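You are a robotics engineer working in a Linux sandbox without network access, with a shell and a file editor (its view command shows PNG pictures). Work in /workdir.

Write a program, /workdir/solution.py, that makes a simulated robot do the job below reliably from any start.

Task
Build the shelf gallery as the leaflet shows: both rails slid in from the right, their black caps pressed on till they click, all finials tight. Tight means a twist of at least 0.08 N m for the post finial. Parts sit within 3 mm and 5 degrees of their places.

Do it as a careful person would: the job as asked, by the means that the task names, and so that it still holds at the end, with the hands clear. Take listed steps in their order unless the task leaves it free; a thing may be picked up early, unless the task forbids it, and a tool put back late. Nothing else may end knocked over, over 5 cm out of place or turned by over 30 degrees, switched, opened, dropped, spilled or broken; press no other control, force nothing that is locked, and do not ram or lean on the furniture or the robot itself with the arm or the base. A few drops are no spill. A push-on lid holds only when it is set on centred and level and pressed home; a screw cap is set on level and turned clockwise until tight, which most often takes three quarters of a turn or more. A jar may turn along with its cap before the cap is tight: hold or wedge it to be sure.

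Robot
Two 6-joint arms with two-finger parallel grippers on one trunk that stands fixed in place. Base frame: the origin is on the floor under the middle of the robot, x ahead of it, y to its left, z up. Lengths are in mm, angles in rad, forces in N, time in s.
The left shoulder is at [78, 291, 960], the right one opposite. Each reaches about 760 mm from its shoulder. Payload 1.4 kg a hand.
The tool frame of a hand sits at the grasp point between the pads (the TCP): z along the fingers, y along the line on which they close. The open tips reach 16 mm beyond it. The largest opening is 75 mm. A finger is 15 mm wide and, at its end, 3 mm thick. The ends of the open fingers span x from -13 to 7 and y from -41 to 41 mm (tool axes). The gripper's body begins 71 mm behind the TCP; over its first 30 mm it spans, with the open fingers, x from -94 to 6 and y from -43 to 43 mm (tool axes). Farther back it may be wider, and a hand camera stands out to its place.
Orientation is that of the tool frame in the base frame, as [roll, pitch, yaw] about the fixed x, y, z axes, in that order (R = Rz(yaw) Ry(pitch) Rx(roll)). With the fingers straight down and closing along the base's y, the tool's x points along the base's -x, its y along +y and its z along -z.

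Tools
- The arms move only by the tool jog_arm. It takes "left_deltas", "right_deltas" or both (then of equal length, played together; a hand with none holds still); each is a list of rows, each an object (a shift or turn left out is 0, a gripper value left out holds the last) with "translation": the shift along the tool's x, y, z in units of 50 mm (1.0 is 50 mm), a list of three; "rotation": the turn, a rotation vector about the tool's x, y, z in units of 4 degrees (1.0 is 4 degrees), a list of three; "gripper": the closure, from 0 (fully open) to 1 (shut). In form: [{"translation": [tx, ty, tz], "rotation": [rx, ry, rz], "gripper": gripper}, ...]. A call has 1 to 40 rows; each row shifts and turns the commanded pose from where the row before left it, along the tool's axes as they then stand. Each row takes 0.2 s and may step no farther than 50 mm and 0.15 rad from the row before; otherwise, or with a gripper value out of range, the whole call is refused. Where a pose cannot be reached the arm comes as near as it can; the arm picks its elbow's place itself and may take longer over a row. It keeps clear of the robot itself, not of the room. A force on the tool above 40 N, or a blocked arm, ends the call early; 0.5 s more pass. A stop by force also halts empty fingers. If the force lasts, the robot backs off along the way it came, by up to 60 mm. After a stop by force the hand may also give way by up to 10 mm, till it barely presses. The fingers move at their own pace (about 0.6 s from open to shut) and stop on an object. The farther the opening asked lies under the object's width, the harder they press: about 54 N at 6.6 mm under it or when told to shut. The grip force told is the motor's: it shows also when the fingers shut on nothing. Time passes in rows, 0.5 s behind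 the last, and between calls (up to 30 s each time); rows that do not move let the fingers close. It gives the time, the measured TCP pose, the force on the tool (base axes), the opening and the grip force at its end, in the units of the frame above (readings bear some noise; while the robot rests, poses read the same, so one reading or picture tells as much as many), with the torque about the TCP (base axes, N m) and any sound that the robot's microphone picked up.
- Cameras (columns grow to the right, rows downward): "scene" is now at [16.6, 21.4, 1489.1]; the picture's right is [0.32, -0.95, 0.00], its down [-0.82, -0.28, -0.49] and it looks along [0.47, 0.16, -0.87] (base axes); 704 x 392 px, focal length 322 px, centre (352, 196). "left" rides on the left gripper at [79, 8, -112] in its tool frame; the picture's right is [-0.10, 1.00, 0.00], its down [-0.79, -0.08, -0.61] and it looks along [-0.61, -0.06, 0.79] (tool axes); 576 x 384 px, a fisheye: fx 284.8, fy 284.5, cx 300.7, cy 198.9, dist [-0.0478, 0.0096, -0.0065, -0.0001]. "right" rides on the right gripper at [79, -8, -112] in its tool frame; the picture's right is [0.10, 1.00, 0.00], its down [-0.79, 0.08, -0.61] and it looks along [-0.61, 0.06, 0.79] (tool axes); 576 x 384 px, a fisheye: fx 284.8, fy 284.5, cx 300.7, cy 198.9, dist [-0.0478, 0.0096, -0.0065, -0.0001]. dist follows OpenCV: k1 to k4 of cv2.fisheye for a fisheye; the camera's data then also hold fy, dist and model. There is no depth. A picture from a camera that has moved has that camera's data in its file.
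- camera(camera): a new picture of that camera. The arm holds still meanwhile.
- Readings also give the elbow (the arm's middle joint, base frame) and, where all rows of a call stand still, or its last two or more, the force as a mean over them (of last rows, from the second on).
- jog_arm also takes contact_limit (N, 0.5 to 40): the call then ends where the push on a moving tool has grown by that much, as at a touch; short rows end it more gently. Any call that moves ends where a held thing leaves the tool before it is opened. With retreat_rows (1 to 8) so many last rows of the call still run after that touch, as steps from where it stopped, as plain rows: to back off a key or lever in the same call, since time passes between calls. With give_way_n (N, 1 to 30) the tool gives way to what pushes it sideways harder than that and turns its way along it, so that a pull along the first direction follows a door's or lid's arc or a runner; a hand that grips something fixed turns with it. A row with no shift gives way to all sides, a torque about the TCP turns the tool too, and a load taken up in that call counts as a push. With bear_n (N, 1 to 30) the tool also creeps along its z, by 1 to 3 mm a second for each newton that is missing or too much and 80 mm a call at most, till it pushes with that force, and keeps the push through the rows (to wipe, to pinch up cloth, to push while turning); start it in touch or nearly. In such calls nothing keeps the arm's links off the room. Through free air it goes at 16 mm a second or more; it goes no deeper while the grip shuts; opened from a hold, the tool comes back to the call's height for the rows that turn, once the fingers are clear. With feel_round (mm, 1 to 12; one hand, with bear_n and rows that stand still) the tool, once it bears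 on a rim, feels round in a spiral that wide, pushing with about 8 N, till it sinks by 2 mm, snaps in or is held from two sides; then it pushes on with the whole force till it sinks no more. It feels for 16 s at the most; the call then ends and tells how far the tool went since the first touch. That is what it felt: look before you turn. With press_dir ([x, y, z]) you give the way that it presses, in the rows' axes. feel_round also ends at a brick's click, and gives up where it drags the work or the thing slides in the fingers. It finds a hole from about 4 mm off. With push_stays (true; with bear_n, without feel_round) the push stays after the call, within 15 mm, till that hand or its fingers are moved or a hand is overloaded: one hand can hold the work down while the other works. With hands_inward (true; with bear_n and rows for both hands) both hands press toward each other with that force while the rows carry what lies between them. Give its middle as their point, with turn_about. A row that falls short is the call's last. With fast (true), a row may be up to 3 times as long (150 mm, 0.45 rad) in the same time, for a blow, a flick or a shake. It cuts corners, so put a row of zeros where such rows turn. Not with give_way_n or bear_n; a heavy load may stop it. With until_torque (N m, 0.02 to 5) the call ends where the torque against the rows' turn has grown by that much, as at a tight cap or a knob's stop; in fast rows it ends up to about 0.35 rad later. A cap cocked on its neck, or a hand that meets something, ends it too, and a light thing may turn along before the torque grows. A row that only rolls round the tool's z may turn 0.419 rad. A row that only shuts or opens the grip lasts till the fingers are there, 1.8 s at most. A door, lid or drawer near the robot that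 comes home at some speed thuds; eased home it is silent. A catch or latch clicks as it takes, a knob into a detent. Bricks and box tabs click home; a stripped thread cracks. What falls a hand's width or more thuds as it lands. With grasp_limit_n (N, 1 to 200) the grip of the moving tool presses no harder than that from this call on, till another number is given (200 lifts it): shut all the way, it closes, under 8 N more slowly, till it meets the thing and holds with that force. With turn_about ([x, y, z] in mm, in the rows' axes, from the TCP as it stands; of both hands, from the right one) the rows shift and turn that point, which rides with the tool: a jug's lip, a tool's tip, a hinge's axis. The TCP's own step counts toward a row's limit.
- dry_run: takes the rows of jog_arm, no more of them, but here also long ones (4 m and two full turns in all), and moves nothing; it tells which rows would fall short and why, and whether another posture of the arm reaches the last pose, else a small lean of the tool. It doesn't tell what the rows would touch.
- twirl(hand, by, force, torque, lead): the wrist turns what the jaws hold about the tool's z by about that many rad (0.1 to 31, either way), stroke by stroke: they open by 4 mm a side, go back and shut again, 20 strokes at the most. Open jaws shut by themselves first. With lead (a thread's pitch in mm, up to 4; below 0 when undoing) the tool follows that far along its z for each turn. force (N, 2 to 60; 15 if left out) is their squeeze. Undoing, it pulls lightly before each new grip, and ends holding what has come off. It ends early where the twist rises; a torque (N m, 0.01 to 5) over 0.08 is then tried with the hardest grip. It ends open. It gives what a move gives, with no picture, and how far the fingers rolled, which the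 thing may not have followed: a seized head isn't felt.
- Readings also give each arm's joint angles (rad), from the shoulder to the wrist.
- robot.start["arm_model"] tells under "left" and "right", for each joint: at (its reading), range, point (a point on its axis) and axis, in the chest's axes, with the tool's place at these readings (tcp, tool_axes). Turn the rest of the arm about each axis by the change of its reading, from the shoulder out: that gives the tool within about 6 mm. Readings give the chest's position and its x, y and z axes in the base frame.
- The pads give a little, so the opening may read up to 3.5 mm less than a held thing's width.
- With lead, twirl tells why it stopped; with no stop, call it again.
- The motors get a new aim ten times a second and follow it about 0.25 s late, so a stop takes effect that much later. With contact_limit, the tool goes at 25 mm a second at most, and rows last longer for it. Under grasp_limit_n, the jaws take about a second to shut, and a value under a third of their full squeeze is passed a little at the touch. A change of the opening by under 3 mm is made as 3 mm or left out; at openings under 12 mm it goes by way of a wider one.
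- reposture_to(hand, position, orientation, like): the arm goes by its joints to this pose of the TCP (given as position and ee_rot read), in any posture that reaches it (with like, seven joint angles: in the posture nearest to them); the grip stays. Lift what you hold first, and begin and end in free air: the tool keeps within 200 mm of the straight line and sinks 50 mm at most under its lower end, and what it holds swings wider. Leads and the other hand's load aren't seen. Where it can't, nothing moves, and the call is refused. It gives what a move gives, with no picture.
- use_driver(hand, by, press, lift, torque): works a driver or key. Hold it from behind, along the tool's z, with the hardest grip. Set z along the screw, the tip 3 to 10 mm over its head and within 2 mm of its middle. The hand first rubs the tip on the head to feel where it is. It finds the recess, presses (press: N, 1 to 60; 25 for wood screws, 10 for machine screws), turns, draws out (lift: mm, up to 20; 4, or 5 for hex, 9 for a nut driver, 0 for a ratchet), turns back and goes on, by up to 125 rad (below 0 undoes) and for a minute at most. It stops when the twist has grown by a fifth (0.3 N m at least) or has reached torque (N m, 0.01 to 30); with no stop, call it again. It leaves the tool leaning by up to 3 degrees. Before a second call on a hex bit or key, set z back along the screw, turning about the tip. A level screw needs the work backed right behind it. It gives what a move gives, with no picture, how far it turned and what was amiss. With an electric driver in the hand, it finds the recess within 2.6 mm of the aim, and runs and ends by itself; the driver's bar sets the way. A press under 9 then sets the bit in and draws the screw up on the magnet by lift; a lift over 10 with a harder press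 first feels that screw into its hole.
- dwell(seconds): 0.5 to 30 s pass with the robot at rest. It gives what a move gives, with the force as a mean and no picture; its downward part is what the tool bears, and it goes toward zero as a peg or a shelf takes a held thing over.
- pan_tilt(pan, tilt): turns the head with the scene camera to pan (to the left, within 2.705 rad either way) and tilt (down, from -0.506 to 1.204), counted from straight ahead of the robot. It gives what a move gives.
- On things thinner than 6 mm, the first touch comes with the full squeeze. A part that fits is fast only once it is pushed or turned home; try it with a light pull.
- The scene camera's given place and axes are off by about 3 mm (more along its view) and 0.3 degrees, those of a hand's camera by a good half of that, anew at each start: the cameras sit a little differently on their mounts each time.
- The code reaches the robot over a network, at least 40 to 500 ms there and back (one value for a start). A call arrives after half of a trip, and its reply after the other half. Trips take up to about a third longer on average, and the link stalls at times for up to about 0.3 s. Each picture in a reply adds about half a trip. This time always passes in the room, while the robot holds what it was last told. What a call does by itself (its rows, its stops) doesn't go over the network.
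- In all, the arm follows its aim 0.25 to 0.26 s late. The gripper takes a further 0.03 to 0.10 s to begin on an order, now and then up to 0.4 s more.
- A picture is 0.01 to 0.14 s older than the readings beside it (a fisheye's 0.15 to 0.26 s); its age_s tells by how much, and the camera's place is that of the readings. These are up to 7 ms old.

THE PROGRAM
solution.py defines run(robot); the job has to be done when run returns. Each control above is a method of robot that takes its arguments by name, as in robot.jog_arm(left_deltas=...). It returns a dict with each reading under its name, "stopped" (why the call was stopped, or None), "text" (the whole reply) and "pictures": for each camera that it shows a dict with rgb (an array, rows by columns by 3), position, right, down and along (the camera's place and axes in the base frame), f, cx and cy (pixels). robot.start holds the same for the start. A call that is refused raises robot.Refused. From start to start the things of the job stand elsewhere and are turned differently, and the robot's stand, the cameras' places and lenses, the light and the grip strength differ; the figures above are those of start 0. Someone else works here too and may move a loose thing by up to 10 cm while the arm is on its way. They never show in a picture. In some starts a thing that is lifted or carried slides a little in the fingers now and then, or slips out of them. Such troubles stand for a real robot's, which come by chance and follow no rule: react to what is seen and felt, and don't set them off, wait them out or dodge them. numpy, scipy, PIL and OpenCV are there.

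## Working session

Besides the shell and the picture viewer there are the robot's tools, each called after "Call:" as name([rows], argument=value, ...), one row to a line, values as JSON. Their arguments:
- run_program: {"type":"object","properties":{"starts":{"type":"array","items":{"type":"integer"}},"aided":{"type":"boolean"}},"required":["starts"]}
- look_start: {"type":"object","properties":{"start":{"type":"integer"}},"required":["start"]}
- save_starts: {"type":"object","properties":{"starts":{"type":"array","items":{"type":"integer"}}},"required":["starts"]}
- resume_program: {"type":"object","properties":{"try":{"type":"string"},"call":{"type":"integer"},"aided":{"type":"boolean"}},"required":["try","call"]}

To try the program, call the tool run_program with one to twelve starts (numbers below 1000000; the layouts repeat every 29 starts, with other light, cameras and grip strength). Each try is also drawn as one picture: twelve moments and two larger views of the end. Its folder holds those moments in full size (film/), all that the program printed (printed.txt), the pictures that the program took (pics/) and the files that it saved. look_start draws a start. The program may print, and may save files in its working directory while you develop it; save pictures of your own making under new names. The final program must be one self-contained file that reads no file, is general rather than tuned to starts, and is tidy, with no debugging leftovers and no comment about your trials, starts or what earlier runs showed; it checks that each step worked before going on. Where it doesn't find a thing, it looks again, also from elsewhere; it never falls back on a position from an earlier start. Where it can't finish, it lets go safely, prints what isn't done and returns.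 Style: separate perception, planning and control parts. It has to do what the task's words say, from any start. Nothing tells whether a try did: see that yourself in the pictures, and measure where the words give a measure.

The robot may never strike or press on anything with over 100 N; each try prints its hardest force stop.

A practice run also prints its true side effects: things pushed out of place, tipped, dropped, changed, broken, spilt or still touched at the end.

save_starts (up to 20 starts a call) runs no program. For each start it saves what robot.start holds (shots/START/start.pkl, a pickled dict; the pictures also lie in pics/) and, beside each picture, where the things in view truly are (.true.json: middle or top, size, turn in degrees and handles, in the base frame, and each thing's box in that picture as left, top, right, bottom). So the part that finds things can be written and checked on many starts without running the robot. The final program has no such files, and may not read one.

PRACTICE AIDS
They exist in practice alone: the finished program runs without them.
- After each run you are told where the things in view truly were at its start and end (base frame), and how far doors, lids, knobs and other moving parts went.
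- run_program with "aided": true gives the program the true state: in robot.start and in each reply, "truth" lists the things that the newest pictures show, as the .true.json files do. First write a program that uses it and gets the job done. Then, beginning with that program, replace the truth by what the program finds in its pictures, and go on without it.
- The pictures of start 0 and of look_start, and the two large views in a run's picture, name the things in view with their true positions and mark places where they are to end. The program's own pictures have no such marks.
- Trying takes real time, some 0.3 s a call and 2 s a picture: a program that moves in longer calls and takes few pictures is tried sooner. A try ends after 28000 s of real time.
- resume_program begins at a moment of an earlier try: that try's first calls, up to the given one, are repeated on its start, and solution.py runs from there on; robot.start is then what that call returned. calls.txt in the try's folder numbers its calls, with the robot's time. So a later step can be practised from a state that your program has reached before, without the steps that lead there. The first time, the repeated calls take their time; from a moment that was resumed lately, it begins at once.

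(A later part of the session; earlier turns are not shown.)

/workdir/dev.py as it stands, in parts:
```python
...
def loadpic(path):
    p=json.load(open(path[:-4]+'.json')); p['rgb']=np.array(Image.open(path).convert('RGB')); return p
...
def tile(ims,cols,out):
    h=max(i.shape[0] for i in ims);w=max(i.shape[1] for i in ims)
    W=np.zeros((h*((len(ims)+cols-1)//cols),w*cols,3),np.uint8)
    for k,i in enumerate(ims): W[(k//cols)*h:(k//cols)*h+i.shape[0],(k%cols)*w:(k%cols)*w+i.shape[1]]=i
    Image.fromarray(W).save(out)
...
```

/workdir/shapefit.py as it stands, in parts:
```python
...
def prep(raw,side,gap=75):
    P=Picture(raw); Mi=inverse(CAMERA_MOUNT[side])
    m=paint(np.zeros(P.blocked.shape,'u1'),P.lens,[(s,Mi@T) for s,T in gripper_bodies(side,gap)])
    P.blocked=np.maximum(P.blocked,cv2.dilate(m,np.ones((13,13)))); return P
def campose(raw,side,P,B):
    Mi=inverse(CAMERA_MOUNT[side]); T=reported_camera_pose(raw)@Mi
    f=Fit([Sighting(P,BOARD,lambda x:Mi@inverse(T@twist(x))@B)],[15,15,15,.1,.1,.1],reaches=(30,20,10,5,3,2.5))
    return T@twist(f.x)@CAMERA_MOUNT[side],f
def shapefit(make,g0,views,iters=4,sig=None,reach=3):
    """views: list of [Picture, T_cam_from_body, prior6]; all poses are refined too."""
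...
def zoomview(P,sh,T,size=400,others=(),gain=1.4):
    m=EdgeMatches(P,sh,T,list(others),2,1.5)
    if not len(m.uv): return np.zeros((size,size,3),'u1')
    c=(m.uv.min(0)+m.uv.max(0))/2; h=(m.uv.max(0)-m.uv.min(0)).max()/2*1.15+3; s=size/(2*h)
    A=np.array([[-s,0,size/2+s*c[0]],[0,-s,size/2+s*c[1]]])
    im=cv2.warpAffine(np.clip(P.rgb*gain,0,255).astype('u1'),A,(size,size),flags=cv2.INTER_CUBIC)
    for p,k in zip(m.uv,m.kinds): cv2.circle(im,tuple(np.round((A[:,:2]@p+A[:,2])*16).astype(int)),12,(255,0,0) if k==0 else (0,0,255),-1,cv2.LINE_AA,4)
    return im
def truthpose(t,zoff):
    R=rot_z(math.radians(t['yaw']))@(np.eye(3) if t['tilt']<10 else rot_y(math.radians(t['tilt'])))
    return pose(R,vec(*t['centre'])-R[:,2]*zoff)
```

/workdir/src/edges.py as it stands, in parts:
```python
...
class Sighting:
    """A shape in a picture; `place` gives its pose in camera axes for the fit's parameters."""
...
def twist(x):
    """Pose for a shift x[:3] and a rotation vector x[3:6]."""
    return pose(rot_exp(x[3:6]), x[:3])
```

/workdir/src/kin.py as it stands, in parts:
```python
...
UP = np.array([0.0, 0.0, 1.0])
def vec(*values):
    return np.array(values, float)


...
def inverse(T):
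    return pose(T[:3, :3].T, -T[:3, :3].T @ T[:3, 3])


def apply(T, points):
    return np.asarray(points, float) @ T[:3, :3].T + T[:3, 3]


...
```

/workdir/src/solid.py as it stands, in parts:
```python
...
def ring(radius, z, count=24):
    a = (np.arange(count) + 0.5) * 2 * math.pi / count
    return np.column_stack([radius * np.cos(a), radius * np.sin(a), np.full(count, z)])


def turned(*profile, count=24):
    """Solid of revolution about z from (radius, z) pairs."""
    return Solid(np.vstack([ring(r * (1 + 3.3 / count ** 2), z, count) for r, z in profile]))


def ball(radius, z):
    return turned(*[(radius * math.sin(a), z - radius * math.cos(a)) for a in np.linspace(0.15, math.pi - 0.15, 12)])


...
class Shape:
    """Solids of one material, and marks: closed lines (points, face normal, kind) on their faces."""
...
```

```bash
cd /workdir && cat src/solid.py src/edges.py src/parts.py
```

```text
# ----------------------------------------------------------------------------
# Perception: shapes made of convex solids, and the edges they show to a camera
# ----------------------------------------------------------------------------
class Solid:
    """Convex hull of some points, with its face planes and edges."""

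    def __init__(self, points):
        points = np.asarray(points, float)
        hull = ConvexHull(points)
        self.corners = points[hull.vertices]
        self.planes = hull.equations[np.unique(hull.equations.round(4), axis=0, return_index=True)[1]]
        self.middle = (points.min(0) + points.max(0)) / 2
        self.radius = np.linalg.norm(points - self.middle, axis=1).max()
        normals, edges = hull.equations[:, :3], []
        for i, (simplex, neighbours) in enumerate(zip(hull.simplices, hull.neighbors)):
            for k, j in enumerate(neighbours):
                if j > i and normals[i] @ normals[j] < 0.99999:
                    a, b = np.delete(simplex, k)
                    edges.append((points[a], points[b], normals[i], normals[j]))
        self.edges = np.array(edges)

    def entry(self, eye, rays, grow=0.0):
        """Ray parameter at which each ray from `eye` enters the solid (inf where it misses)."""
        out = np.full(len(rays), np.inf)
        to_middle = self.middle - eye
        along = rays @ to_middle / np.linalg.norm(rays, axis=1)
        near = np.flatnonzero(to_middle @ to_middle - along ** 2 < (self.radius + 2 * abs(grow)) ** 2)
        if len(near):
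            height = self.planes[:, :3] @ eye + self.planes[:, 3] - grow
            rate = rays[near] @ self.planes[:, :3].T
            t = -height / np.where(np.abs(rate) < 1e-9, 1e-9, rate)
            first = np.where(rate <= -1e-9, t, -np.inf).max(1)
            last = np.where(rate > -1e-9, t, np.inf).min(1)
            out[near] = np.where((first < last) & (last > 0), first, np.inf)
        return out

    def distance(self, points):
        """Lower bound of the points' distance from the solid; negative inside."""
        return (points @ self.planes[:, :3].T + self.planes[:, 3]).max(-1)


def box(x, y, z):
    return Solid([(a, b, c) for a in x for b in y for c in z])


def square_bar(side, z0, z1):
    return box((-side / 2, side / 2), (-side / 2, side / 2), (z0, z1))


def ring(radius, z, count=24):
    a = (np.arange(count) + 0.5) * 2 * math.pi / count
    return np.column_stack([radius * np.cos(a), radius * np.sin(a), np.full(count, z)])


def turned(*profile, count=24):
    """Solid of revolution about z from (radius, z) pairs."""
    return Solid(np.vstack([ring(r * (1 + 3.3 / count ** 2), z, count) for r, z in profile]))


def ball(radius, z):
    return turned(*[(radius * math.sin(a), z - radius * math.cos(a)) for a in np.linspace(0.15, math.pi - 0.15, 12)])


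OUTLINE, CREASE, DARK_MARK, ANY_MARK = range(4)


class Shape:
    """Solids of one material, and marks: closed lines (points, face normal, kind) on their faces."""

    def __init__(self, material, solids, marks=()):
        self.material, self.solids = material, solids
        self.edges = np.vstack([s.edges for s in solids])
        self.inner = np.vstack([np.tile(s.corners.mean(0), (len(s.edges), 1)) for s in solids])
        self.sharp = np.einsum("ij,ij->i", self.edges[:, 2], self.edges[:, 3]) < 0.5
        self.kinds = np.full(len(self.edges), CREASE)
        for points, normal, kind in marks:
            n = len(points)
            normals = np.tile(normal, (n, 1))
            self.edges = np.vstack([self.edges, np.stack([points, np.roll(points, 1, 0), normals, normals], 1)])
            self.inner = np.vstack([self.inner, np.tile(points.mean(0), (n, 1))])
            self.sharp = np.concatenate([self.sharp, np.ones(n, bool)])
            self.kinds = np.concatenate([self.kinds, np.full(n, kind)])
        self.corners = np.vstack([s.corners for s in solids])
        self.middle = (self.corners.min(0) + self.corners.max(0)) / 2
        self.radius = np.linalg.norm(self.corners - self.middle, axis=1).max()

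    def entry(self, eye, rays, grow=0.0):
        return np.min([s.entry(eye, rays, grow) for s in self.solids], axis=0)

    def distance(self, points):
        return np.min([s.distance(points) for s in self.solids], axis=0)

    def edge_samples(self, eye, spacing):
        """Points, tangents, inward directions, kinds and weights of the edges facing `eye`.

        `spacing` is the angle between samples as the eye sees them."""
        a, b, n1, n2 = (self.edges[:, k] for k in range(4))
        sight = eye - (a + b) / 2
        reach = np.linalg.norm(sight, axis=1)
        f1, f2 = np.einsum("ij,ij->i", sight, n1) / reach, np.einsum("ij,ij->i", sight, n2) / reach
        outline = (f1 > 0) != (f2 > 0)
        keep = np.flatnonzero(outline | (self.sharp & (np.minimum(f1, f2) > 0.12)))
        span = np.linalg.norm(np.cross((b - a)[keep], sight[keep]), axis=1) / reach[keep] ** 2 / spacing
        count = np.clip(np.round(span).astype(int), 1, 120)
        index = np.repeat(keep, count)
        t = (np.arange(len(index)) - np.repeat(np.cumsum(count) - count, count) + 0.5) / np.repeat(count, count)
        tangents = (b - a)[index]
        points = a[index] + t[:, None] * tangents
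        kinds = np.where(outline[index], OUTLINE, self.kinds[index])
        weights = np.minimum(np.repeat(span / count, count), 1.0)
        tangents = tangents / np.linalg.norm(tangents, axis=1, keepdims=True)
        return points, tangents, self.inner[index] - points, kinds, weights


def first_hit(bodies, rays, grow=0.0):
    """Nearest entry of camera rays into any of the (shape, pose in camera axes) bodies, and its index."""
    best, which = np.full(len(rays), np.inf), np.full(len(rays), -1)
    length = np.linalg.norm(rays, axis=1)
    for k, (shape, T) in enumerate(bodies):
        middle = apply(T, shape.middle)
        near = np.flatnonzero(middle @ middle - (rays @ middle / length) ** 2 < (shape.radius + 2 * abs(grow)) ** 2)
        if len(near):
            t = shape.entry(-T[:3, :3].T @ T[:3, 3], rays[near] @ T[:3, :3], grow)
            closer = t < best[near]
            best[near[closer]], which[near[closer]] = t[closer], k
    return best, which


# ----------------------------------------------------------------------------
# Perception: colour channels of a picture, and fitting shapes to its edges
# ----------------------------------------------------------------------------
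class Picture:
    """A picture with one channel per material that is high on that material and low around it."""

    def __init__(self, raw, table_tint=None):
        self.lens = Lens(raw)
        self.rgb = raw["rgb"].astype(np.float32)
        smooth = cv2.GaussianBlur(self.rgb, (0, 0), 0.6)
        log = np.log(smooth + 6)
        red, yellow = log[..., 0] - log[..., 1], log[..., 1] - log[..., 2]
        self.light = np.log(smooth.mean(2) + 6)
        self.tint, self.table_share = self._table_tint(red, yellow, self.light)
        if table_tint is not None and self.table_share < 0.08:
            self.tint = table_tint
        self.red, self.yellow = red - self.tint[0], yellow - self.tint[1]
        self.glare = np.clip((smooth[..., 0] - 200) / 45, 0, 1) * np.clip((smooth[..., 1] - 170) / 50, 0, 1)
        self.blocked = np.zeros(red.shape, np.float32)
        if self.lens.dist is not None:
            v, u = np.indices(red.shape)
            self.blocked[np.hypot(u - self.lens.centre[0], v - self.lens.centre[1]) > 0.99 * self.lens.f[0]] = 1

    @staticmethod
    def _table_tint(red, yellow, light):
        """Log chroma of the blue-green table top: the least red of the picture's large areas."""
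        lit = light[::3, ::3] > math.log(45)
        u, v = (cv2.blur(c, (3, 3))[::3, ::3][lit] for c in (red, yellow))
        if len(u) < 100:
            return vec(-0.13, 0.03), 0.0
        near = np.abs(u - np.percentile(u, 4)) < 0.04
        tint = vec(np.median(u[near]), np.median(v[near]))
        return tint, near.sum() / lit.size * (tint[0] < 0)

    def channel(self, material):
        if material == "brass":
            return np.maximum(np.minimum(self.yellow, 0.9), 0.7 * self.glare) / 0.25
        if material == "board":
            return np.minimum(self.red, 0.3) / 0.1
        if material == "wood":
            return np.minimum(self.red + self.yellow, 0.8) / 0.3
        return -self.light / 0.35


def read_along(image, uv):
    return cv2.remap(image, uv[..., 0].astype(np.float32), uv[..., 1].astype(np.float32), cv2.INTER_LINEAR,
                     borderMode=cv2.BORDER_REPLICATE)


class EdgeMatches:
    """Samples on a shape's visible edges, each with the picture's edges found along its normal."""

    CANDIDATES = 4

    def __init__(self, picture, shape, T, others, reach, spacing=4.0):
        lens = self.lens = picture.lens
        eye = -T[:3, :3].T @ T[:3, 3]
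        points, tangents, inward, kinds, weights = shape.edge_samples(eye, spacing / lens.f[0])
        rays = apply(T, points)
        uv = lens.project(rays)
        along = lens.project(rays + 0.2 * tangents @ T[:3, :3].T) - uv
        along /= np.maximum(np.linalg.norm(along, axis=1, keepdims=True), 1e-9)
        normals = along[:, ::-1] * vec(1, -1)
        inward /= np.linalg.norm(inward, axis=1, keepdims=True)
        normals[np.einsum("ij,ij->i", lens.project(rays + 0.2 * inward @ T[:3, :3].T) - uv, normals) > 0] *= -1
        keep = (rays[:, 2] > 5) & (uv > 3).all(1) & (uv < vec(lens.width - 4, lens.height - 4)).all(1)
        if keep.any():
            keep &= read_along(picture.blocked, uv[:, None])[:, 0] < 0.01
        index = np.flatnonzero(keep)
        index = index[shape.entry(eye, points[index] - eye, -0.15) > 0.999]
        index = index[first_hit(others, rays[index], 0.3)[0] > 0.99]
        kin = [(shape, T)] + [body for body in others if body[0].material == shape.material]
        backed = first_hit(kin, lens.rays(uv[index] + 2.0 * normals[index]))[1] >= 0
        self.points, self.uv, self.normals, self.weights = points[index], uv[index], normals[index], weights[index]
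        self.kinds = np.where(backed & (kinds[index] == OUTLINE), CREASE, kinds[index])
        self.weights = self.weights * vec(1.0, 0.35, 1.0, 0.5)[self.kinds]
        self.offsets = np.zeros((len(index), self.CANDIDATES))
        self.scores = np.zeros((len(index), self.CANDIDATES))
        if len(index):
            self._search(picture, shape.material, reach)

    def _search(self, picture, material, reach):
        steps = np.arange(-reach - 3, reach + 3.01, 0.5)
        line = self.uv[:, None] + steps[None, :, None] * self.normals[:, None]
        side = self.normals[:, None, ::-1] * vec(1, -1)

        def profile(image):
            return (read_along(image, line - side) + read_along(image, line) + read_along(image, line + side)) / 3

        def drop(values):
            return (values[:, 0:-12] + values[:, 2:-10] - values[:, 10:-2] - values[:, 12:]) / 2

        rgb = profile(picture.rgb)
        slope = np.linalg.norm(rgb[:, 7:-3] - rgb[:, 3:-7], axis=2)
        left, here, right = slope[:, :-2], slope[:, 1:-1], slope[:, 2:]
        level = (rgb[:, 2:-10] + rgb[:, 10:-2]).mean(2) / 2
        strength = np.clip(here / (4 + 0.3 * level) - 0.25, 0, 1)
        score = strength.copy()
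        outline, dark = self.kinds == OUTLINE, self.kinds == DARK_MARK
        score[outline] = (np.clip(drop(profile(picture.channel(material))) - 0.15, 0, 1) * np.sqrt(strength))[outline]
        score[dark] = np.clip(-drop(profile(picture.light)) / 0.6 - 0.2, 0, 1)[dark]
        score *= (here >= left) & (here > right) & (read_along(picture.blocked, line)[:, 6:-6] < 0.01)
        best = np.argsort(-score, axis=1)[:, :self.CANDIDATES]
        rows = np.arange(len(score))[:, None]
        bend = np.minimum(left + right - 2 * here, -1e-6)
        shift = np.clip(0.5 * (left - right) / bend, -0.5, 0.5)
        self.offsets = steps[6:-6][best] + 0.5 * shift[rows, best]
        self.scores = score[rows, best]

    def moved(self, T):
        """How far (px) each sample has moved along its normal with the shape at pose T."""
        return np.einsum("ij,ij->i", self.lens.project(apply(T, self.points)) - self.uv, self.normals)

    def pull(self, moved, sigma):
        """Offset that each sample is drawn to, and the support (0 to 1) that it has there."""
        like = self.scores * np.exp(-0.5 * ((self.offsets - moved[:, None]) / sigma) ** 2)
        sharp = like ** 2
        return (sharp * self.offsets).sum(1) / (sharp.sum(1) + 1e-12), like.max(1, initial=0)


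class Sighting:
    """A shape in a picture; `place` gives its pose in camera axes for the fit's parameters."""

    def __init__(self, picture, shape, place, others=()):
        self.picture, self.shape, self.place, self.others = picture, shape, place, list(others)


class Fit:
    """Parameters (zero-mean, with prior covariance) that lay the sightings' edges on the pictures'."""

    EDGE_NOISE = 1.2

    def __init__(self, sightings, prior, start=None, reaches=(8, 4, 2.5), spacing=4.0):
        prior = np.asarray(prior, float)
        prior = np.diag(prior ** 2) if prior.ndim == 1 else prior
        self.prior_info = np.linalg.inv(prior)
        self.steps = np.minimum(np.sqrt(np.diag(prior)) * 1e-3, 1e-3)
        self.x = np.zeros(len(prior)) if start is None else np.array(start, float)
        self.sightings = sightings
        for reach in reaches:
            self.matches = [EdgeMatches(s.picture, s.shape, s.place(self.x), s.others, reach, spacing)
                            for s in sightings]
            self._settle([max(reach * k, 0.8) for k in (0.7, 0.5, 0.35, 0.25, 0.25)])
        self.support, self.extent = [], []
        for s, m in zip(sightings, self.matches):
            self.support.append(m.pull(m.moved(s.place(self.x)), 1.0)[1] @ m.weights)
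            self.extent.append(m.weights.sum())
        self.share = sum(self.support) / max(sum(self.extent), 1e-6)
        self.covariance = np.linalg.inv(self.info + self.prior_info)
        self.surprise = self.x @ self.prior_info @ self.x

    def _settle(self, sigmas):
        origin = self.x.copy()
        moved, slopes = [], []
        for s, m in zip(self.sightings, self.matches):
            T = s.place(origin)
            moved.append(m.moved(T))
            slope = np.zeros((len(m.points), len(origin)))
            for k, h in enumerate(self.steps):
                nudged = origin.copy()
                nudged[k] += h
                N = s.place(nudged)
                if not np.array_equal(N, T):
                    slope[:, k] = (m.moved(N) - moved[-1]) / h
            slopes.append(slope)
        for sigma in sigmas:
            self.info, gradient = np.zeros_like(self.prior_info), -self.prior_info @ self.x
            for m, base, slope in zip(self.matches, moved, slopes):
                now = base + slope @ (self.x - origin)
                target, support = m.pull(now, sigma)
                w = m.weights * support / (support + 0.25) / max(self.EDGE_NOISE, sigma) ** 2
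                self.info += (slope * w[:, None]).T @ slope
                gradient += slope.T @ (w * (target - now))
            self.x = self.x + np.linalg.solve(self.info + self.prior_info, gradient)


def twist(x):
    """Pose for a shift x[:3] and a rotation vector x[3:6]."""
    return pose(rot_exp(x[3:6]), x[:3])


# ----------------------------------------------------------------------------
# Perception: the kit's parts and the gripper, in their own frames (mm)
# ----------------------------------------------------------------------------
TABLE_Z = 730.0
BOARD_TOP = 24.0
SOCKETS = np.array([(x, -45.0, BOARD_TOP) for x in (-160.0, -80.0, 0.0, 80.0, 160.0)])


def socket_mark(centre, side=12.6):
    return centre + vec((-1, -1, 0), (1, -1, 0), (1, 1, 0), (-1, 1, 0)) * side / 2, UP, DARK_MARK


BOARD = Shape("board", [box((-200, 200), (-70, 70), (0, BOARD_TOP))], [socket_mark(s) for s in SOCKETS])


def finger_shape(sign):
    tip = [(7, 0, 16), (7, 2.6, 16), (1, 0, 16), (1, 2.6, 16)]
    knee = [(7, 0, -11), (7, 8.3, -11), (-18, 0, -11), (-18, 8.3, -11)]
    heel = [(7, 0, -50), (7, 25.5, -50), (-46, 0, -50), (-46, 25.5, -50)]
    root = [(7, 0, -64), (7, 25.5, -64), (-60, 0, -64), (-60, 25.5, -64)]
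    return Shape("black", [Solid(np.array(p) * vec(1, sign, 1)) for p in (tip + knee, knee + heel + root)])


FINGERS = {1: finger_shape(1), -1: finger_shape(-1)}
SLIDES = {s: Shape("black", [box((-60, 7), (-36 * s, 25.5 * s), (-70, -63))]) for s in (1, -1)}
PALM = Shape("black", [box((-85, -18), (-50, 50), (-125, -68))])
CAMERA_MOUNT = {side: pose(rot_z(s * 0.0975) @ vec((0, -0.7907, -0.6122), (1, 0, 0), (0, -0.6122, 0.7907)),
                           vec(79.0, s * 7.7, -113.1)) for side, s in (("left", 1), ("right", -1))}


def gripper_bodies(side, gap):
    """The gripper's (shape, pose in tool axes) at an opening; the two fingers come first."""
    at = {s: pose(p=vec(0, s * gap / 2, 0)) for s in (1, -1)}
    near = 1 if side == "left" else -1
    return [(FINGERS[1], at[1]), (FINGERS[-1], at[-1]), (SLIDES[near], at[near]), (PALM, np.eye(4))]


def paint(mask, lens, bodies):
    """Sets `mask` to 1 wherever the (shape, pose in camera axes) bodies appear."""
    for shape, T in bodies:
        for solid in shape.solids:
            a, b = solid.edges[:, 0], solid.edges[:, 1]
            t = np.linspace(0, 1, 5 if len(a) < 40 else 2)[:, None, None]
            points = apply(T, (a + t * (b - a)).reshape(-1, 3))
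            points = points[points[:, 2] > 5]
            if len(points) > 2:
                uv = np.clip(lens.project(points), -2000, 2000)
                cv2.fillConvexPoly(mask, cv2.convexHull(np.round(uv * 16).astype(np.int32)), 1, shift=4)
    return mask
```

```bash
cd /workdir && cat dev.py shapefit.py t12.py t10.py mont.py stats.py
```

```text
import sys,json,pickle,glob,os
import numpy as np, cv2
from PIL import Image
np.set_printoptions(precision=3,suppress=True,linewidth=170)
for f in ('kin','cam','solid','edges','parts'):
    exec(open(f'/workdir/src/{f}.py').read())
def loadpic(path):
    p=json.load(open(path[:-4]+'.json')); p['rgb']=np.array(Image.open(path).convert('RGB')); return p
def boxedges(sx,sy,z0,z1,cx=0,cy=0):
    c=[(cx-sx/2,cy-sy/2),(cx+sx/2,cy-sy/2),(cx+sx/2,cy+sy/2),(cx-sx/2,cy+sy/2)]
    E=[]
    for i in range(4):
        a,b=c[i],c[(i+1)%4]
        E+=[((*a,z0),(*b,z0)),((*a,z1),(*b,z1)),((*a,z0),(*a,z1))]
    return np.array(E,float)
def drawedges(img,lens,C,E,s,col=(0,255,0)):
    for a,b in E:
        P=np.linspace(a,b,20); uv=lens.project(apply(inverse(C),P))
        cv2.polylines(img,[np.round(((uv+.5)*s-.5)*16).astype(np.int32)],False,col,1,cv2.LINE_AA,4)
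def big(p,s): return cv2.resize(p['rgb'],None,fx=s,fy=s,interpolation=cv2.INTER_CUBIC)
def tile(ims,cols,out):
    h=max(i.shape[0] for i in ims);w=max(i.shape[1] for i in ims)
    W=np.zeros((h*((len(ims)+cols-1)//cols),w*cols,3),np.uint8)
    for k,i in enumerate(ims): W[(k//cols)*h:(k//cols)*h+i.shape[0],(k%cols)*w:(k%cols)*w+i.shape[1]]=i
    Image.fromarray(W).save(out)
def drawfit(img,m,T,s,found=True):
    uv=m.lens.project(apply(T,m.points)); sup=m.pull(m.moved(T),1.0)[1]
    for p,k,w in zip(uv,m.kinds,sup):
        c=(0,255,0) if w>0.4 else ((255,255,0) if w>0.15 else (255,0,0))
        if k!=0: c=(0,200,255) if w>0.4 else ((255,0,255))
        cv2.circle(img,tuple(np.round(((p+.5)*s-.5)*16).astype(int)),14,c,-1,cv2.LINE_AA,4)
from dev import *
from scipy.optimize import least_squares
from scipy.spatial import cKDTree
def prep(raw,side,gap=75):
    P=Picture(raw); Mi=inverse(CAMERA_MOUNT[side])
    m=paint(np.zeros(P.blocked.shape,'u1'),P.lens,[(s,Mi@T) for s,T in gripper_bodies(side,gap)])
    P.blocked=np.maximum(P.blocked,cv2.dilate(m,np.ones((13,13)))); return P
def campose(raw,side,P,B):
    Mi=inverse(CAMERA_MOUNT[side]); T=reported_camera_pose(raw)@Mi
    f=Fit([Sighting(P,BOARD,lambda x:Mi@inverse(T@twist(x))@B)],[15,15,15,.1,.1,.1],reaches=(30,20,10,5,3,2.5))
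    return T@twist(f.x)@CAMERA_MOUNT[side],f
def shapefit(make,g0,views,iters=4,sig=None,reach=3):
    """views: list of [Picture, T_cam_from_body, prior6]; all poses are refined too."""
    keys=list(g0); g=np.array([g0[k] for k in keys],float); sig=np.array([(sig or {}).get(k,3.) for k in keys]); ginit=g.copy()
    for it in range(iters):
        sh=make(**dict(zip(keys,g))); rowsA=[];rowsb=[]
        n=len(g)+6*len(views)
        shs=[make(**dict(zip(keys,g+0.1*np.eye(len(g))[k]))) for k in range(len(g))]
        for vi,v in enumerate(views):
            P,T=v[0],v[1]
            m=EdgeMatches(P,sh,T,[],reach if it<iters-2 else 2,2.0)
            tg,sup=m.pull(np.zeros(len(m.uv)),1.5); w=np.sqrt(m.weights*sup/(1+(tg/0.7)**2))
            J=np.zeros((len(tg),n)); eye=-T[:3,:3].T@T[:3,3]
            for k,s2 in enumerate(shs):
                pts,tan=s2.edge_samples(eye,0.2/285)[:2]
                d,i=cKDTree(pts).query(m.points)
                p2=pts[i]+tan[i]*np.einsum('ij,ij->i',m.points-pts[i],tan[i])[:,None]
                dv=np.einsum('ij,ij->i',P.lens.project(apply(T,p2))-m.uv,m.normals)/0.1
                J[:,k]=np.where(np.linalg.norm(p2-m.points,axis=1)<0.2,dv,0)
            for k in range(6): J[:,len(g)+6*vi+k]=m.moved(T@twist(np.eye(6)[k]*1e-3))/1e-3
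            rowsA.append(J*w[:,None]); rowsb.append(tg*w)
            A=np.zeros((6,n)); A[:,len(g)+6*vi:len(g)+6*vi+6]=np.diag(1/np.array(v[2])); rowsA.append(A); rowsb.append(np.zeros(6))
        A=np.zeros((len(g),n)); A[:,:len(g)]=np.diag(1/sig); rowsA.append(A); rowsb.append((ginit-g)/sig)
        A=np.vstack(rowsA); x=np.linalg.lstsq(A,np.concatenate(rowsb),rcond=None)[0]
        g=g+x[:len(g)]
        for vi,v in enumerate(views): v[1]=v[1]@twist(x[len(g)+6*vi:len(g)+6*vi+6])
    sd=np.sqrt(np.diag(np.linalg.inv(A.T@A)))[:len(g)]*0.5
    print(' '.join(f'{k}={a:.2f}({b:.2f})' for k,a,b in zip(keys,g,sd)))
    return dict(zip(keys,g))
def zoomview(P,sh,T,size=400,others=(),gain=1.4):
    m=EdgeMatches(P,sh,T,list(others),2,1.5)
    if not len(m.uv): return np.zeros((size,size,3),'u1')
    c=(m.uv.min(0)+m.uv.max(0))/2; h=(m.uv.max(0)-m.uv.min(0)).max()/2*1.15+3; s=size/(2*h)
    A=np.array([[-s,0,size/2+s*c[0]],[0,-s,size/2+s*c[1]]])
    im=cv2.warpAffine(np.clip(P.rgb*gain,0,255).astype('u1'),A,(size,size),flags=cv2.INTER_CUBIC)
    for p,k in zip(m.uv,m.kinds): cv2.circle(im,tuple(np.round((A[:,:2]@p+A[:,2])*16).astype(int)),12,(255,0,0) if k==0 else (0,0,255),-1,cv2.LINE_AA,4)
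    return im
def truthpose(t,zoff):
    R=rot_z(math.radians(t['yaw']))@(np.eye(3) if t['tilt']<10 else rot_y(math.radians(t['tilt'])))
    return pose(R,vec(*t['centre'])-R[:,2]*zoff)
from shapefit import *
def post(w=18,ten=12,zf=16,tf=3,fw=24,zt=88,sr=3,top=96,h1=36,h2=70,hr=7.3):
    marks=[(ring(hr,0,16)[:,[2,0,1]]+vec(s*w/2,0,h),vec(s,0,0),ANY_MARK) for s in (1,-1) for h in (h1,h2)]
    return Shape('brass',[square_bar(ten,0,zf),square_bar(fw,zf,zf+tf),square_bar(w,zf+tf,zt),turned((sr,zt),(sr,top),count=16)],marks)
views=[]
sh=post()
def add(raw,side,th,gap=75):
    b=[t for t in th if 'board' in t['name']][0]; B=truthpose(b,12)
    P=prep(raw,side,gap); C,f=campose(raw,side,P,B)
    for t in th:
        if t['name']!='gallery post': continue
        T=inverse(C)@truthpose(t,48); c=apply(T,vec(0,0,48))
        if np.linalg.norm(c)>260 or c[2]<0.6*np.linalg.norm(c): continue
        others=[(sh,inverse(C)@truthpose(u,48)) for u in th if u is not t and u['name']=='gallery post']
        f=Fit([Sighting(P,sh,lambda x:T@twist(x),others)],[6,6,6,.02,.02,.05],reaches=(14,8,4,3,2.5))
        if f.share>0.6 and f.extent[0]>45: views.append([P,T@twist(f.x),[3,3,3,.01,.01,.05],np.linalg.norm(c),f.share])
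th=json.load(open('shots/0/pics/000_scene.true.json'))['things']
for n in ('032_left','035_left','044_left'): add(loadpic(f'runs/006_start0/pics/{n}.png'),'left',th)
for run in (2,8):
    D=pickle.load(open(f'runs/007_start{run}/cal.pkl','rb'))
    for e in D['log'][55:100]: add(e['p'],e['side'],D['truth'],e['r'][e['side']+'_finger_gap'])
views.sort(key=lambda v:v[3]); views=views[:16]
print([(round(v[3]),round(v[4],2)) for v in views])
g=shapefit(post,dict(w=18,ten=12,zf=16,tf=3,fw=24,zt=88,sr=3,top=96,h1=36,h2=70,hr=7.3),views,8,dict(top=0.01),reach=5)
tile([zoomview(v[0],post(**g),v[1],520) for v in views[:6]],3,'v/a.png')
from dev import *
from scipy.optimize import least_squares
np.set_printoptions(precision=2)
def grav(side,q):
    T,P,A=arm_chain(side,q)
    ms=[(1.3,(P[1]+P[2])/2,1),(0.9,(P[2]+P[3])/2,2),(0.4,P[3]*.3+P[4]*.7,3),(0.4,apply(T,vec(-44,0,-150)),4),(0.7,apply(T,vec(-30,0,-80)),5)]
    return np.array([sum(m*9.81e-3*np.cross(c-P[j],-UP)@A[j] for m,c,l in ms if l>=j) for j in range(6)])
groups={'off':6,'tool':6,'base':6,'sag':5,'gain':6,'ecc':12}
def model(side,q,g,p):
    qq=q+np.radians(p['off'])
    if 'sag' in p: qq[1:]+=np.radians(p['sag'])*g[1:]
    if 'gain' in p: qq+=np.radians(p['gain'])*(q-vec(0,.5,1.5,.9,0,0))
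    if 'ecc' in p: qq+=np.radians(p['ecc'][:6]*np.cos(q)+p['ecc'][6:]*np.sin(q))
    T=forward(side,qq); S=vec(1,1,1,*[math.radians(1)]*3)
    if 'tool' in p: T=T@twist(p['tool']*S)
    if 'base' in p:
        c=pose(p=vec(480,140,730)); T=c@twist(p['base']*S)@inverse(c)@T
    return T
for run in (2,8):
  out,B=pickle.load(open(f'v/fit{run}.pkl','rb'))
  for side in ('left','right'):
    O=[o for i,o in enumerate(out) if o['side']==side and (o['tag']=='rand' or i%4==0)]
    G=[grav(side,o['q']) for o in O]
    for use in (['off','base'],['off','tool','base'],['off','tool','base','sag'],['off','tool','base','sag','gain'],['off','tool','base','sag','ecc']):
        def un(x):
            p={};i=0
            for u in use: p[u]=x[i:i+groups[u]]; i+=groups[u]
            return p
        def errs(x):
            p=un(x);E=[]
            for o,g in zip(O,G):
                D=inverse(o['Tt'])@model(side,o['q'],g,p); E.append(np.r_[D[:3,3],np.degrees(rot_log(D[:3,:3]))])
            return np.array(E)
        def res(x):
            pr=x*0.1; p=un(x)
            return np.r_[(errs(x)*vec(1,1,1,5,5,5)).ravel(),pr,p['base'][2:5]*vec(3,30,30),p['base'][[0,1,5]]*2]
        r=least_squares(res,np.zeros(sum(groups[u] for u in use)),loss='soft_l1')
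        print(run,side,'+'.join(use),'rms',errs(r.x).std(0))
        if len(use) in (3,4) or use[-1]=='gain': print('      ',{k:v.round(2).tolist() for k,v in un(r.x).items()})
import sys
from PIL import Image, ImageDraw
def mont(files,out,cols=2,scale=1.4,rot=True,crop=None):
    ims=[]
    for f in files:
        im=Image.open(f).convert('RGB')
        if rot and ('left' in f.split('/')[-1] or 'right' in f.split('/')[-1]): im=im.rotate(180)
        if crop: im=im.crop(crop)
        im=im.resize((int(im.width*scale),int(im.height*scale)),Image.LANCZOS)
        ImageDraw.Draw(im).text((3,3),f.split('/')[-1],fill=(255,255,0))
        ims.append(im)
    w=max(i.width for i in ims);h=max(i.height for i in ims)
    W=Image.new('RGB',(w*cols,h*((len(ims)+cols-1)//cols)))
    for k,im in enumerate(ims): W.paste(im,((k%cols)*w,(k//cols)*h))
    W.save(out)
if __name__=='__main__':
    import argparse
    a=argparse.ArgumentParser();a.add_argument('files',nargs='+');a.add_argument('-o',default='v/a.png');a.add_argument('-c',type=int,default=2);a.add_argument('-s',type=float,default=1.4);a.add_argument('-k',default=None)
    a=a.parse_args(); mont(a.files,a.o,a.c,a.s,crop=tuple(map(int,a.k.split(','))) if a.k else None)
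import json,pickle,glob
for s in range(16,29):
    th={}
    for c in ('scene','left','right'):
        for t in json.load(open(f'shots/{s}/pics/000_{c}.true.json'))['things']:
            th[(t['name'],tuple(t['centre']))]=t
    st=pickle.load(open(f'shots/{s}/start.pkl','rb'))
    print('---',s,st['left_position'],st['right_position'],st.get('head pan, tilt'),st['chest position'])
    by={}
    for (n,c),t in th.items(): by.setdefault(n,[]).append(t)
    for n in sorted(by):
        print('  ',n,by[n][0]['size'],' '.join(f"({t['centre'][0]:.0f},{t['centre'][1]:.0f},{t['centre'][2]:.0f};{t['yaw']:.0f},{t['tilt']})" for t in by[n]))
```

View /workdir/start0/pics/000_scene.png

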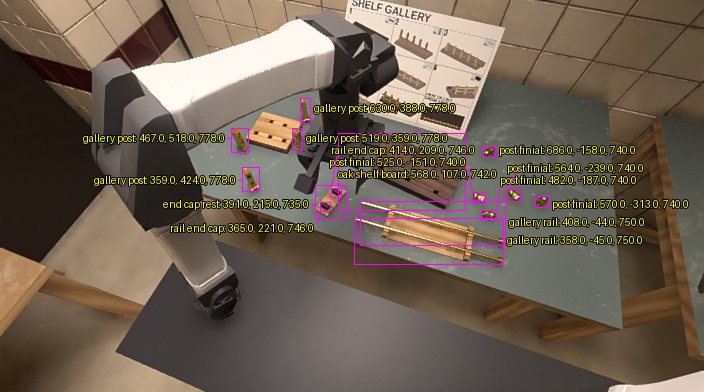

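```bash
cd /workdir && python mont.py runs/006_start0/pics/0{32,39,41}_left.png runs/006_start0/pics/0{49,52,54}_right.png -o v/a.png -c 2 -s 1.4; cat shots/0/pics/000_scene.true.json | head -c 3000; ls runs runs/006_start0
```

```text
{"time_s": 0.0, "things": [{"name": "oak shelf board", "centre": [568.0, 107.0, 742.0], "size": [400.0, 140.0, 24.0], "yaw": -100.0, "tilt": 0, "foot_top_z": [730.0, 754.0], "box": [338, 133, 465, 210]}, {"name": "gallery post", "centre": [630.0, 388.0, 778.0], "size": [24.0, 24.0, 96.0], "yaw": 119.0, "tilt": 0, "foot_top_z": [730.0, 826.0], "box": [300, 98, 310, 123]}, {"name": "gallery post", "centre": [767.0, 388.0, 778.0], "size": [24.0, 24.0, 96.0], "yaw": -156.0, "tilt": 0, "foot_top_z": [730.0, 826.0]}, {"name": "gallery post", "centre": [359.0, 424.0, 778.0], "size": [24.0, 24.0, 96.0], "yaw": 55.0, "tilt": 0, "foot_top_z": [730.0, 826.0], "box": [242, 167, 259, 191]}, {"name": "gallery post", "centre": [467.0, 518.0, 778.0], "size": [24.0, 24.0, 96.0], "yaw": 90.0, "tilt": 0, "foot_top_z": [730.0, 826.0], "box": [231, 128, 248, 152]}, {"name": "gallery post", "centre": [519.0, 359.0, 778.0], "size": [24.0, 24.0, 96.0], "yaw": 173.0, "tilt": 0, "foot_top_z": [730.0, 826.0], "box": [292, 128, 302, 150]}, {"name": "gallery rail", "centre": [358.0, -45.0, 750.0], "size": [16.0, 16.0, 363.0], "yaw": -179.0, "tilt": 90, "foot_top_z": [741.0, 759.0], "box": [354, 218, 503, 264]}, {"name": "gallery rail", "centre": [408.0, -44.0, 750.0], "size": [16.0, 16.0, 363.0], "yaw": -179.0, "tilt": 90, "foot_top_z": [741.0, 759.0], "box": [360, 201, 505, 245]}, {"name": "post finial", "centre": [482.0, -187.0, 740.0], "size": [21.0, 21.0, 32.0], "yaw": -82.0, "tilt": 96, "foot_top_z": [728.0, 752.0], "box": [481, 210, 496, 219]}, {"name": "post finial",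 "centre": [525.0, -151.0, 740.0], "size": [21.0, 21.0, 32.0], "yaw": 68.0, "tilt": 96, "foot_top_z": [728.0, 752.0], "box": [472, 192, 485, 203]}, {"name": "post finial", "centre": [564.0, -239.0, 740.0], "size": [21.0, 21.0, 32.0], "yaw": 49.0, "tilt": 96, "foot_top_z": [728.0, 752.0], "box": [507, 189, 521, 201]}, {"name": "post finial", "centre": [686.0, -158.0, 740.0], "size": [21.0, 21.0, 32.0], "yaw": 144.0, "tilt": 96, "foot_top_z": [728.0, 752.0], "box": [483, 146, 495, 157]}, {"name": "post finial", "centre": [570.0, -313.0, 740.0], "size": [21.0, 21.0, 32.0], "yaw": -33.0, "tilt": 96, "foot_top_z": [728.0, 752.0], "box": [535, 196, 548, 207]}, {"name": "rail end cap", "centre": [365.0, 221.0, 746.0], "size": [16.0, 15.0, 24.0], "yaw": 166.0, "tilt": 90, "foot_top_z": [737.0, 755.0], "box": [320, 202, 330, 211]}, {"name": "rail end cap", "centre": [414.0, 209.0, 746.0], "size": [16.0, 15.0, 24.0], "yaw": 166.0, "tilt": 90, "foot_top_z": [737.0, 755.0], "box": [331, 188, 341, 197]}, {"name": "end cap rest", "centre": [391.0, 215.0, 735.0], "size": [40.0, 90.0, 11.0], "yaw": -104.0, "tilt": 0, "foot_top_z": [730.0, 740.0], "box": [315, 185, 346, 218]}]}runs:
002_start1
004_start3
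005_start0
006_start0
007_start0
007_start2
007_start8
008_start1

runs/006_start0:
calls.txt
film
film.png
pics
printed.txt
solution.py
```

View /workdir/v/a.png

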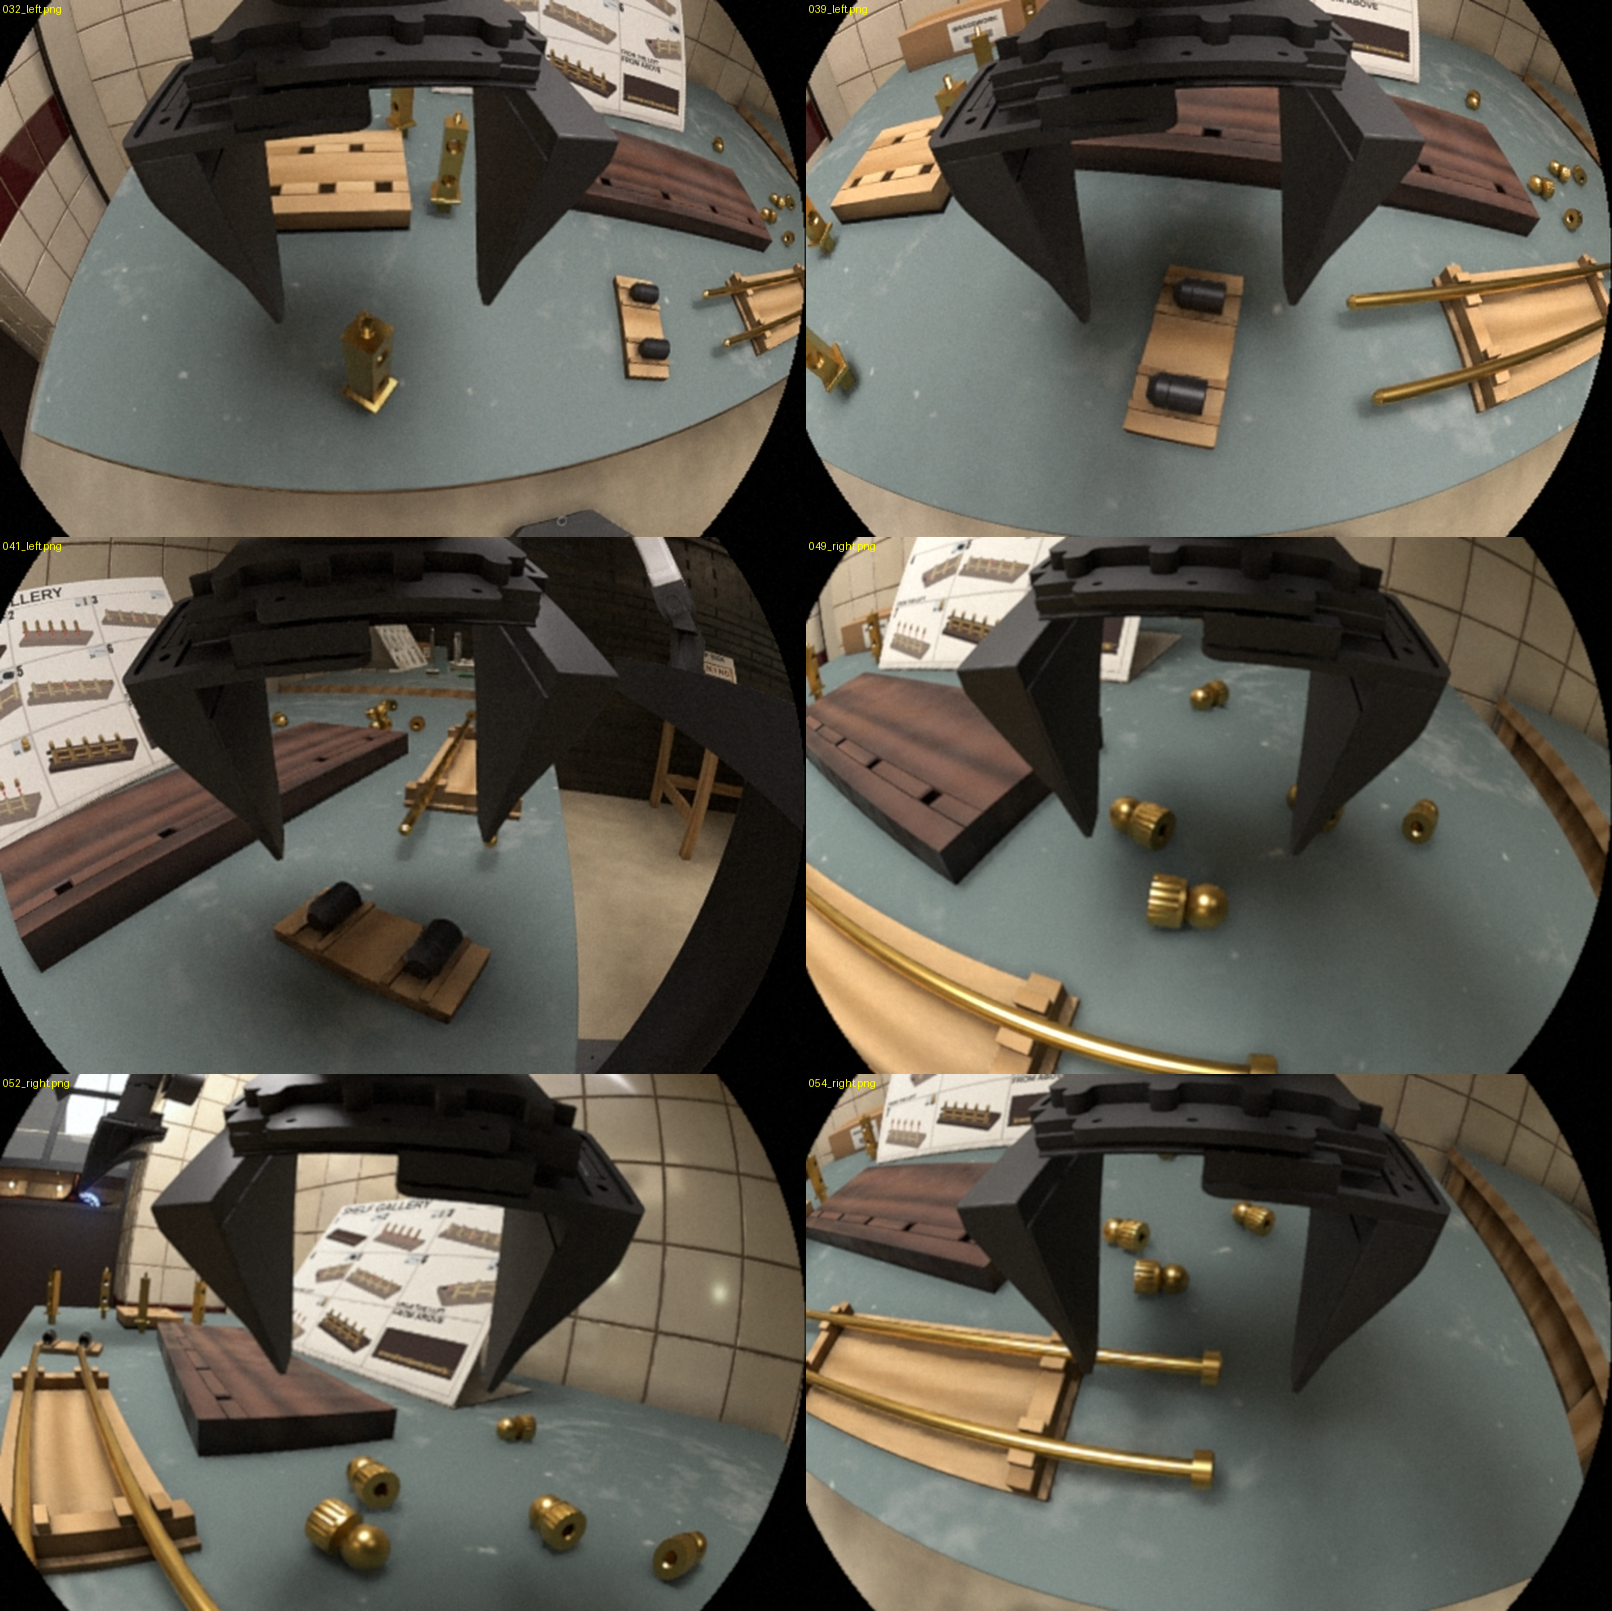

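```bash
cd /workdir && cat > t13.py <<'EOF'
from shapefit import *
def finial(r=10.3,h=14,rb=8.5,zb=23,hr=4):
    return Shape('brass',[turned((r,0),(r,h)),ball(rb,zb)],[(ring(hr,0,12),-UP,ANY_MARK)])
def cap(r=7.5,h=19,r2=4.5,top=24):
    return Shape('black',[turned((r,0),(r,h),(r2,top))])
def rail(r=4,hr=8,hh=6,L=363,tl=5,tr=2):
    return Shape('brass',[turned((hr,0),(hr,hh)),turned((r,hh),(r,L-tl),(tr,L),count=16)])
th=json.load(open('shots/0/pics/000_scene.true.json'))['things']
def views_of(name,sh,zoff,files,prior,maxd=260,reaches=(14,8,4,3,2.5)):
    views=[]
    for n in files:
        side=n.split('_')[1]; raw=loadpic(f'runs/006_start0/pics/{n}.png')
        b=[t for t in th if 'board' in t['name']][0]; B=truthpose(b,12)
        P=prep(raw,side,75); C,f=campose(raw,side,P,B)
        for t in th:
            if t['name']!=name: continue
            T=inverse(C)@truthpose(t,zoff); c=apply(T,vec(0,0,zoff))
            if np.linalg.norm(c)>maxd or c[2]<0.4*np.linalg.norm(c): continue
            others=[(sh,inverse(C)@truthpose(u,zoff)) for u in th if u is not t and u['name']==name]
            f=Fit([Sighting(P,sh,lambda x:T@twist(x),others)],prior,reaches=reaches)
            print(n,round(np.linalg.norm(c)),round(f.share,2),round(f.extent[0]),f.x)
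            if f.share>0.5 and f.extent[0]>20: views.append([P,T@twist(f.x),[1,1,1,.02,.02,.01],np.linalg.norm(c),f.share])
    views.sort(key=lambda v:v[3]); return views
v=views_of('post finial',finial(),16,['049_right','052_right','054_right'],[3,3,3,.03,.03,.01])
g=shapefit(finial,dict(r=10.3,h=14,rb=8.5,zb=23,hr=4),v,8,{},reach=4)
ims=[zoomview(a[0],finial(**g),a[1],400) for a in v[:4]]
v=views_of('rail end cap',cap(),12,['039_left','041_left','032_left'],[3,3,3,.03,.03,.01])
g=shapefit(cap,dict(r=7.5,h=19,r2=4.5,top=24),v,8,{},reach=4)
ims+=[zoomview(a[0],cap(**g),a[1],400,gain=3) for a in v[:4]]
tile(ims,4,'v/a.png')
v=views_of('gallery rail',rail(),181.5,['039_left','041_left','054_right','052_right'],[3,3,3,.01,.01,.01],400)
for a in v: a[2]=[1,1,1,.005,.005,.01]
g=shapefit(rail,dict(r=4,hr=8,hh=6,L=363,tl=5,tr=2),v,8,{},reach=4)
EOF
python t13.py
```

```text
049_right 164 0.62 48 [-3.769 -0.899  2.704 -0.003 -0.03  -0.   ]
049_right 198 0.76 42 [-1.574 -2.527 -2.499 -0.01  -0.02   0.   ]
049_right 224 0.0 3 [0. 0. 0. 0. 0. 0.]
049_right 252 0.85 33 [-3.41  -1.436  1.912 -0.002 -0.02  -0.   ]
052_right 162 0.64 48 [-5.833 -0.381 -1.671 -0.037 -0.042  0.   ]
052_right 208 0.68 40 [-3.927 -1.672  1.674 -0.007  0.01  -0.   ]
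052_right 207 0.74 41 [-9.464 -0.959  0.735 -0.008 -0.002 -0.   ]
052_right 216 0.18 37 [-0.721  3.746 -0.595 -0.019 -0.002 -0.   ]
054_right 243 0.64 33 [-2.254 -1.399  4.393 -0.002 -0.019 -0.   ]
r=10.22(0.03) h=13.12(0.08) rb=9.28(0.04) zb=22.40(0.09) hr=4.14(0.12)
039_left 172 0.24 29 [-0.375 -0.604  1.709 -0.007  0.002 -0.   ]
039_left 194 0.24 26 [ 1.219  1.074  1.632 -0.003  0.002 -0.   ]
041_left 157 0.31 33 [ 2.932 -0.239  6.379 -0.002  0.005 -0.   ]
041_left 179 0.33 28 [ 3.552  1.676  5.332 -0.006 -0.    -0.   ]
r=7.50(1.50) h=19.00(1.50) r2=4.50(1.50) top=24.00(1.50)
039_left 307 0.02 52 [ 1.278 -0.718  0.108  0.001  0.002  0.   ]
039_left 318 0.01 62 [-1.061  0.659  0.02  -0.    -0.     0.   ]
041_left 389 0.04 64 [-1.047  0.449  0.229 -0.003 -0.009  0.   ]
041_left 393 0.07 71 [-6.05   1.835  0.186 -0.002 -0.008 -0.   ]
054_right 241 0.01 105 [ 0.186  0.194 -0.    -0.001  0.001  0.   ]
054_right 258 0.01 91 [ 0.49   0.411 -0.001 -0.001  0.001 -0.   ]
052_right 242 0.0 115 [ 0.555  0.149  0.107 -0.     0.001 -0.   ]
052_right 242 0.0 139 [ 0.347  0.497 -0.36  -0.     0.001 -0.   ]
r=4.00(1.50) hr=8.00(1.50) hh=6.00(1.50) L=363.00(1.50) tl=5.00(1.50) tr=2.00(1.50)
```

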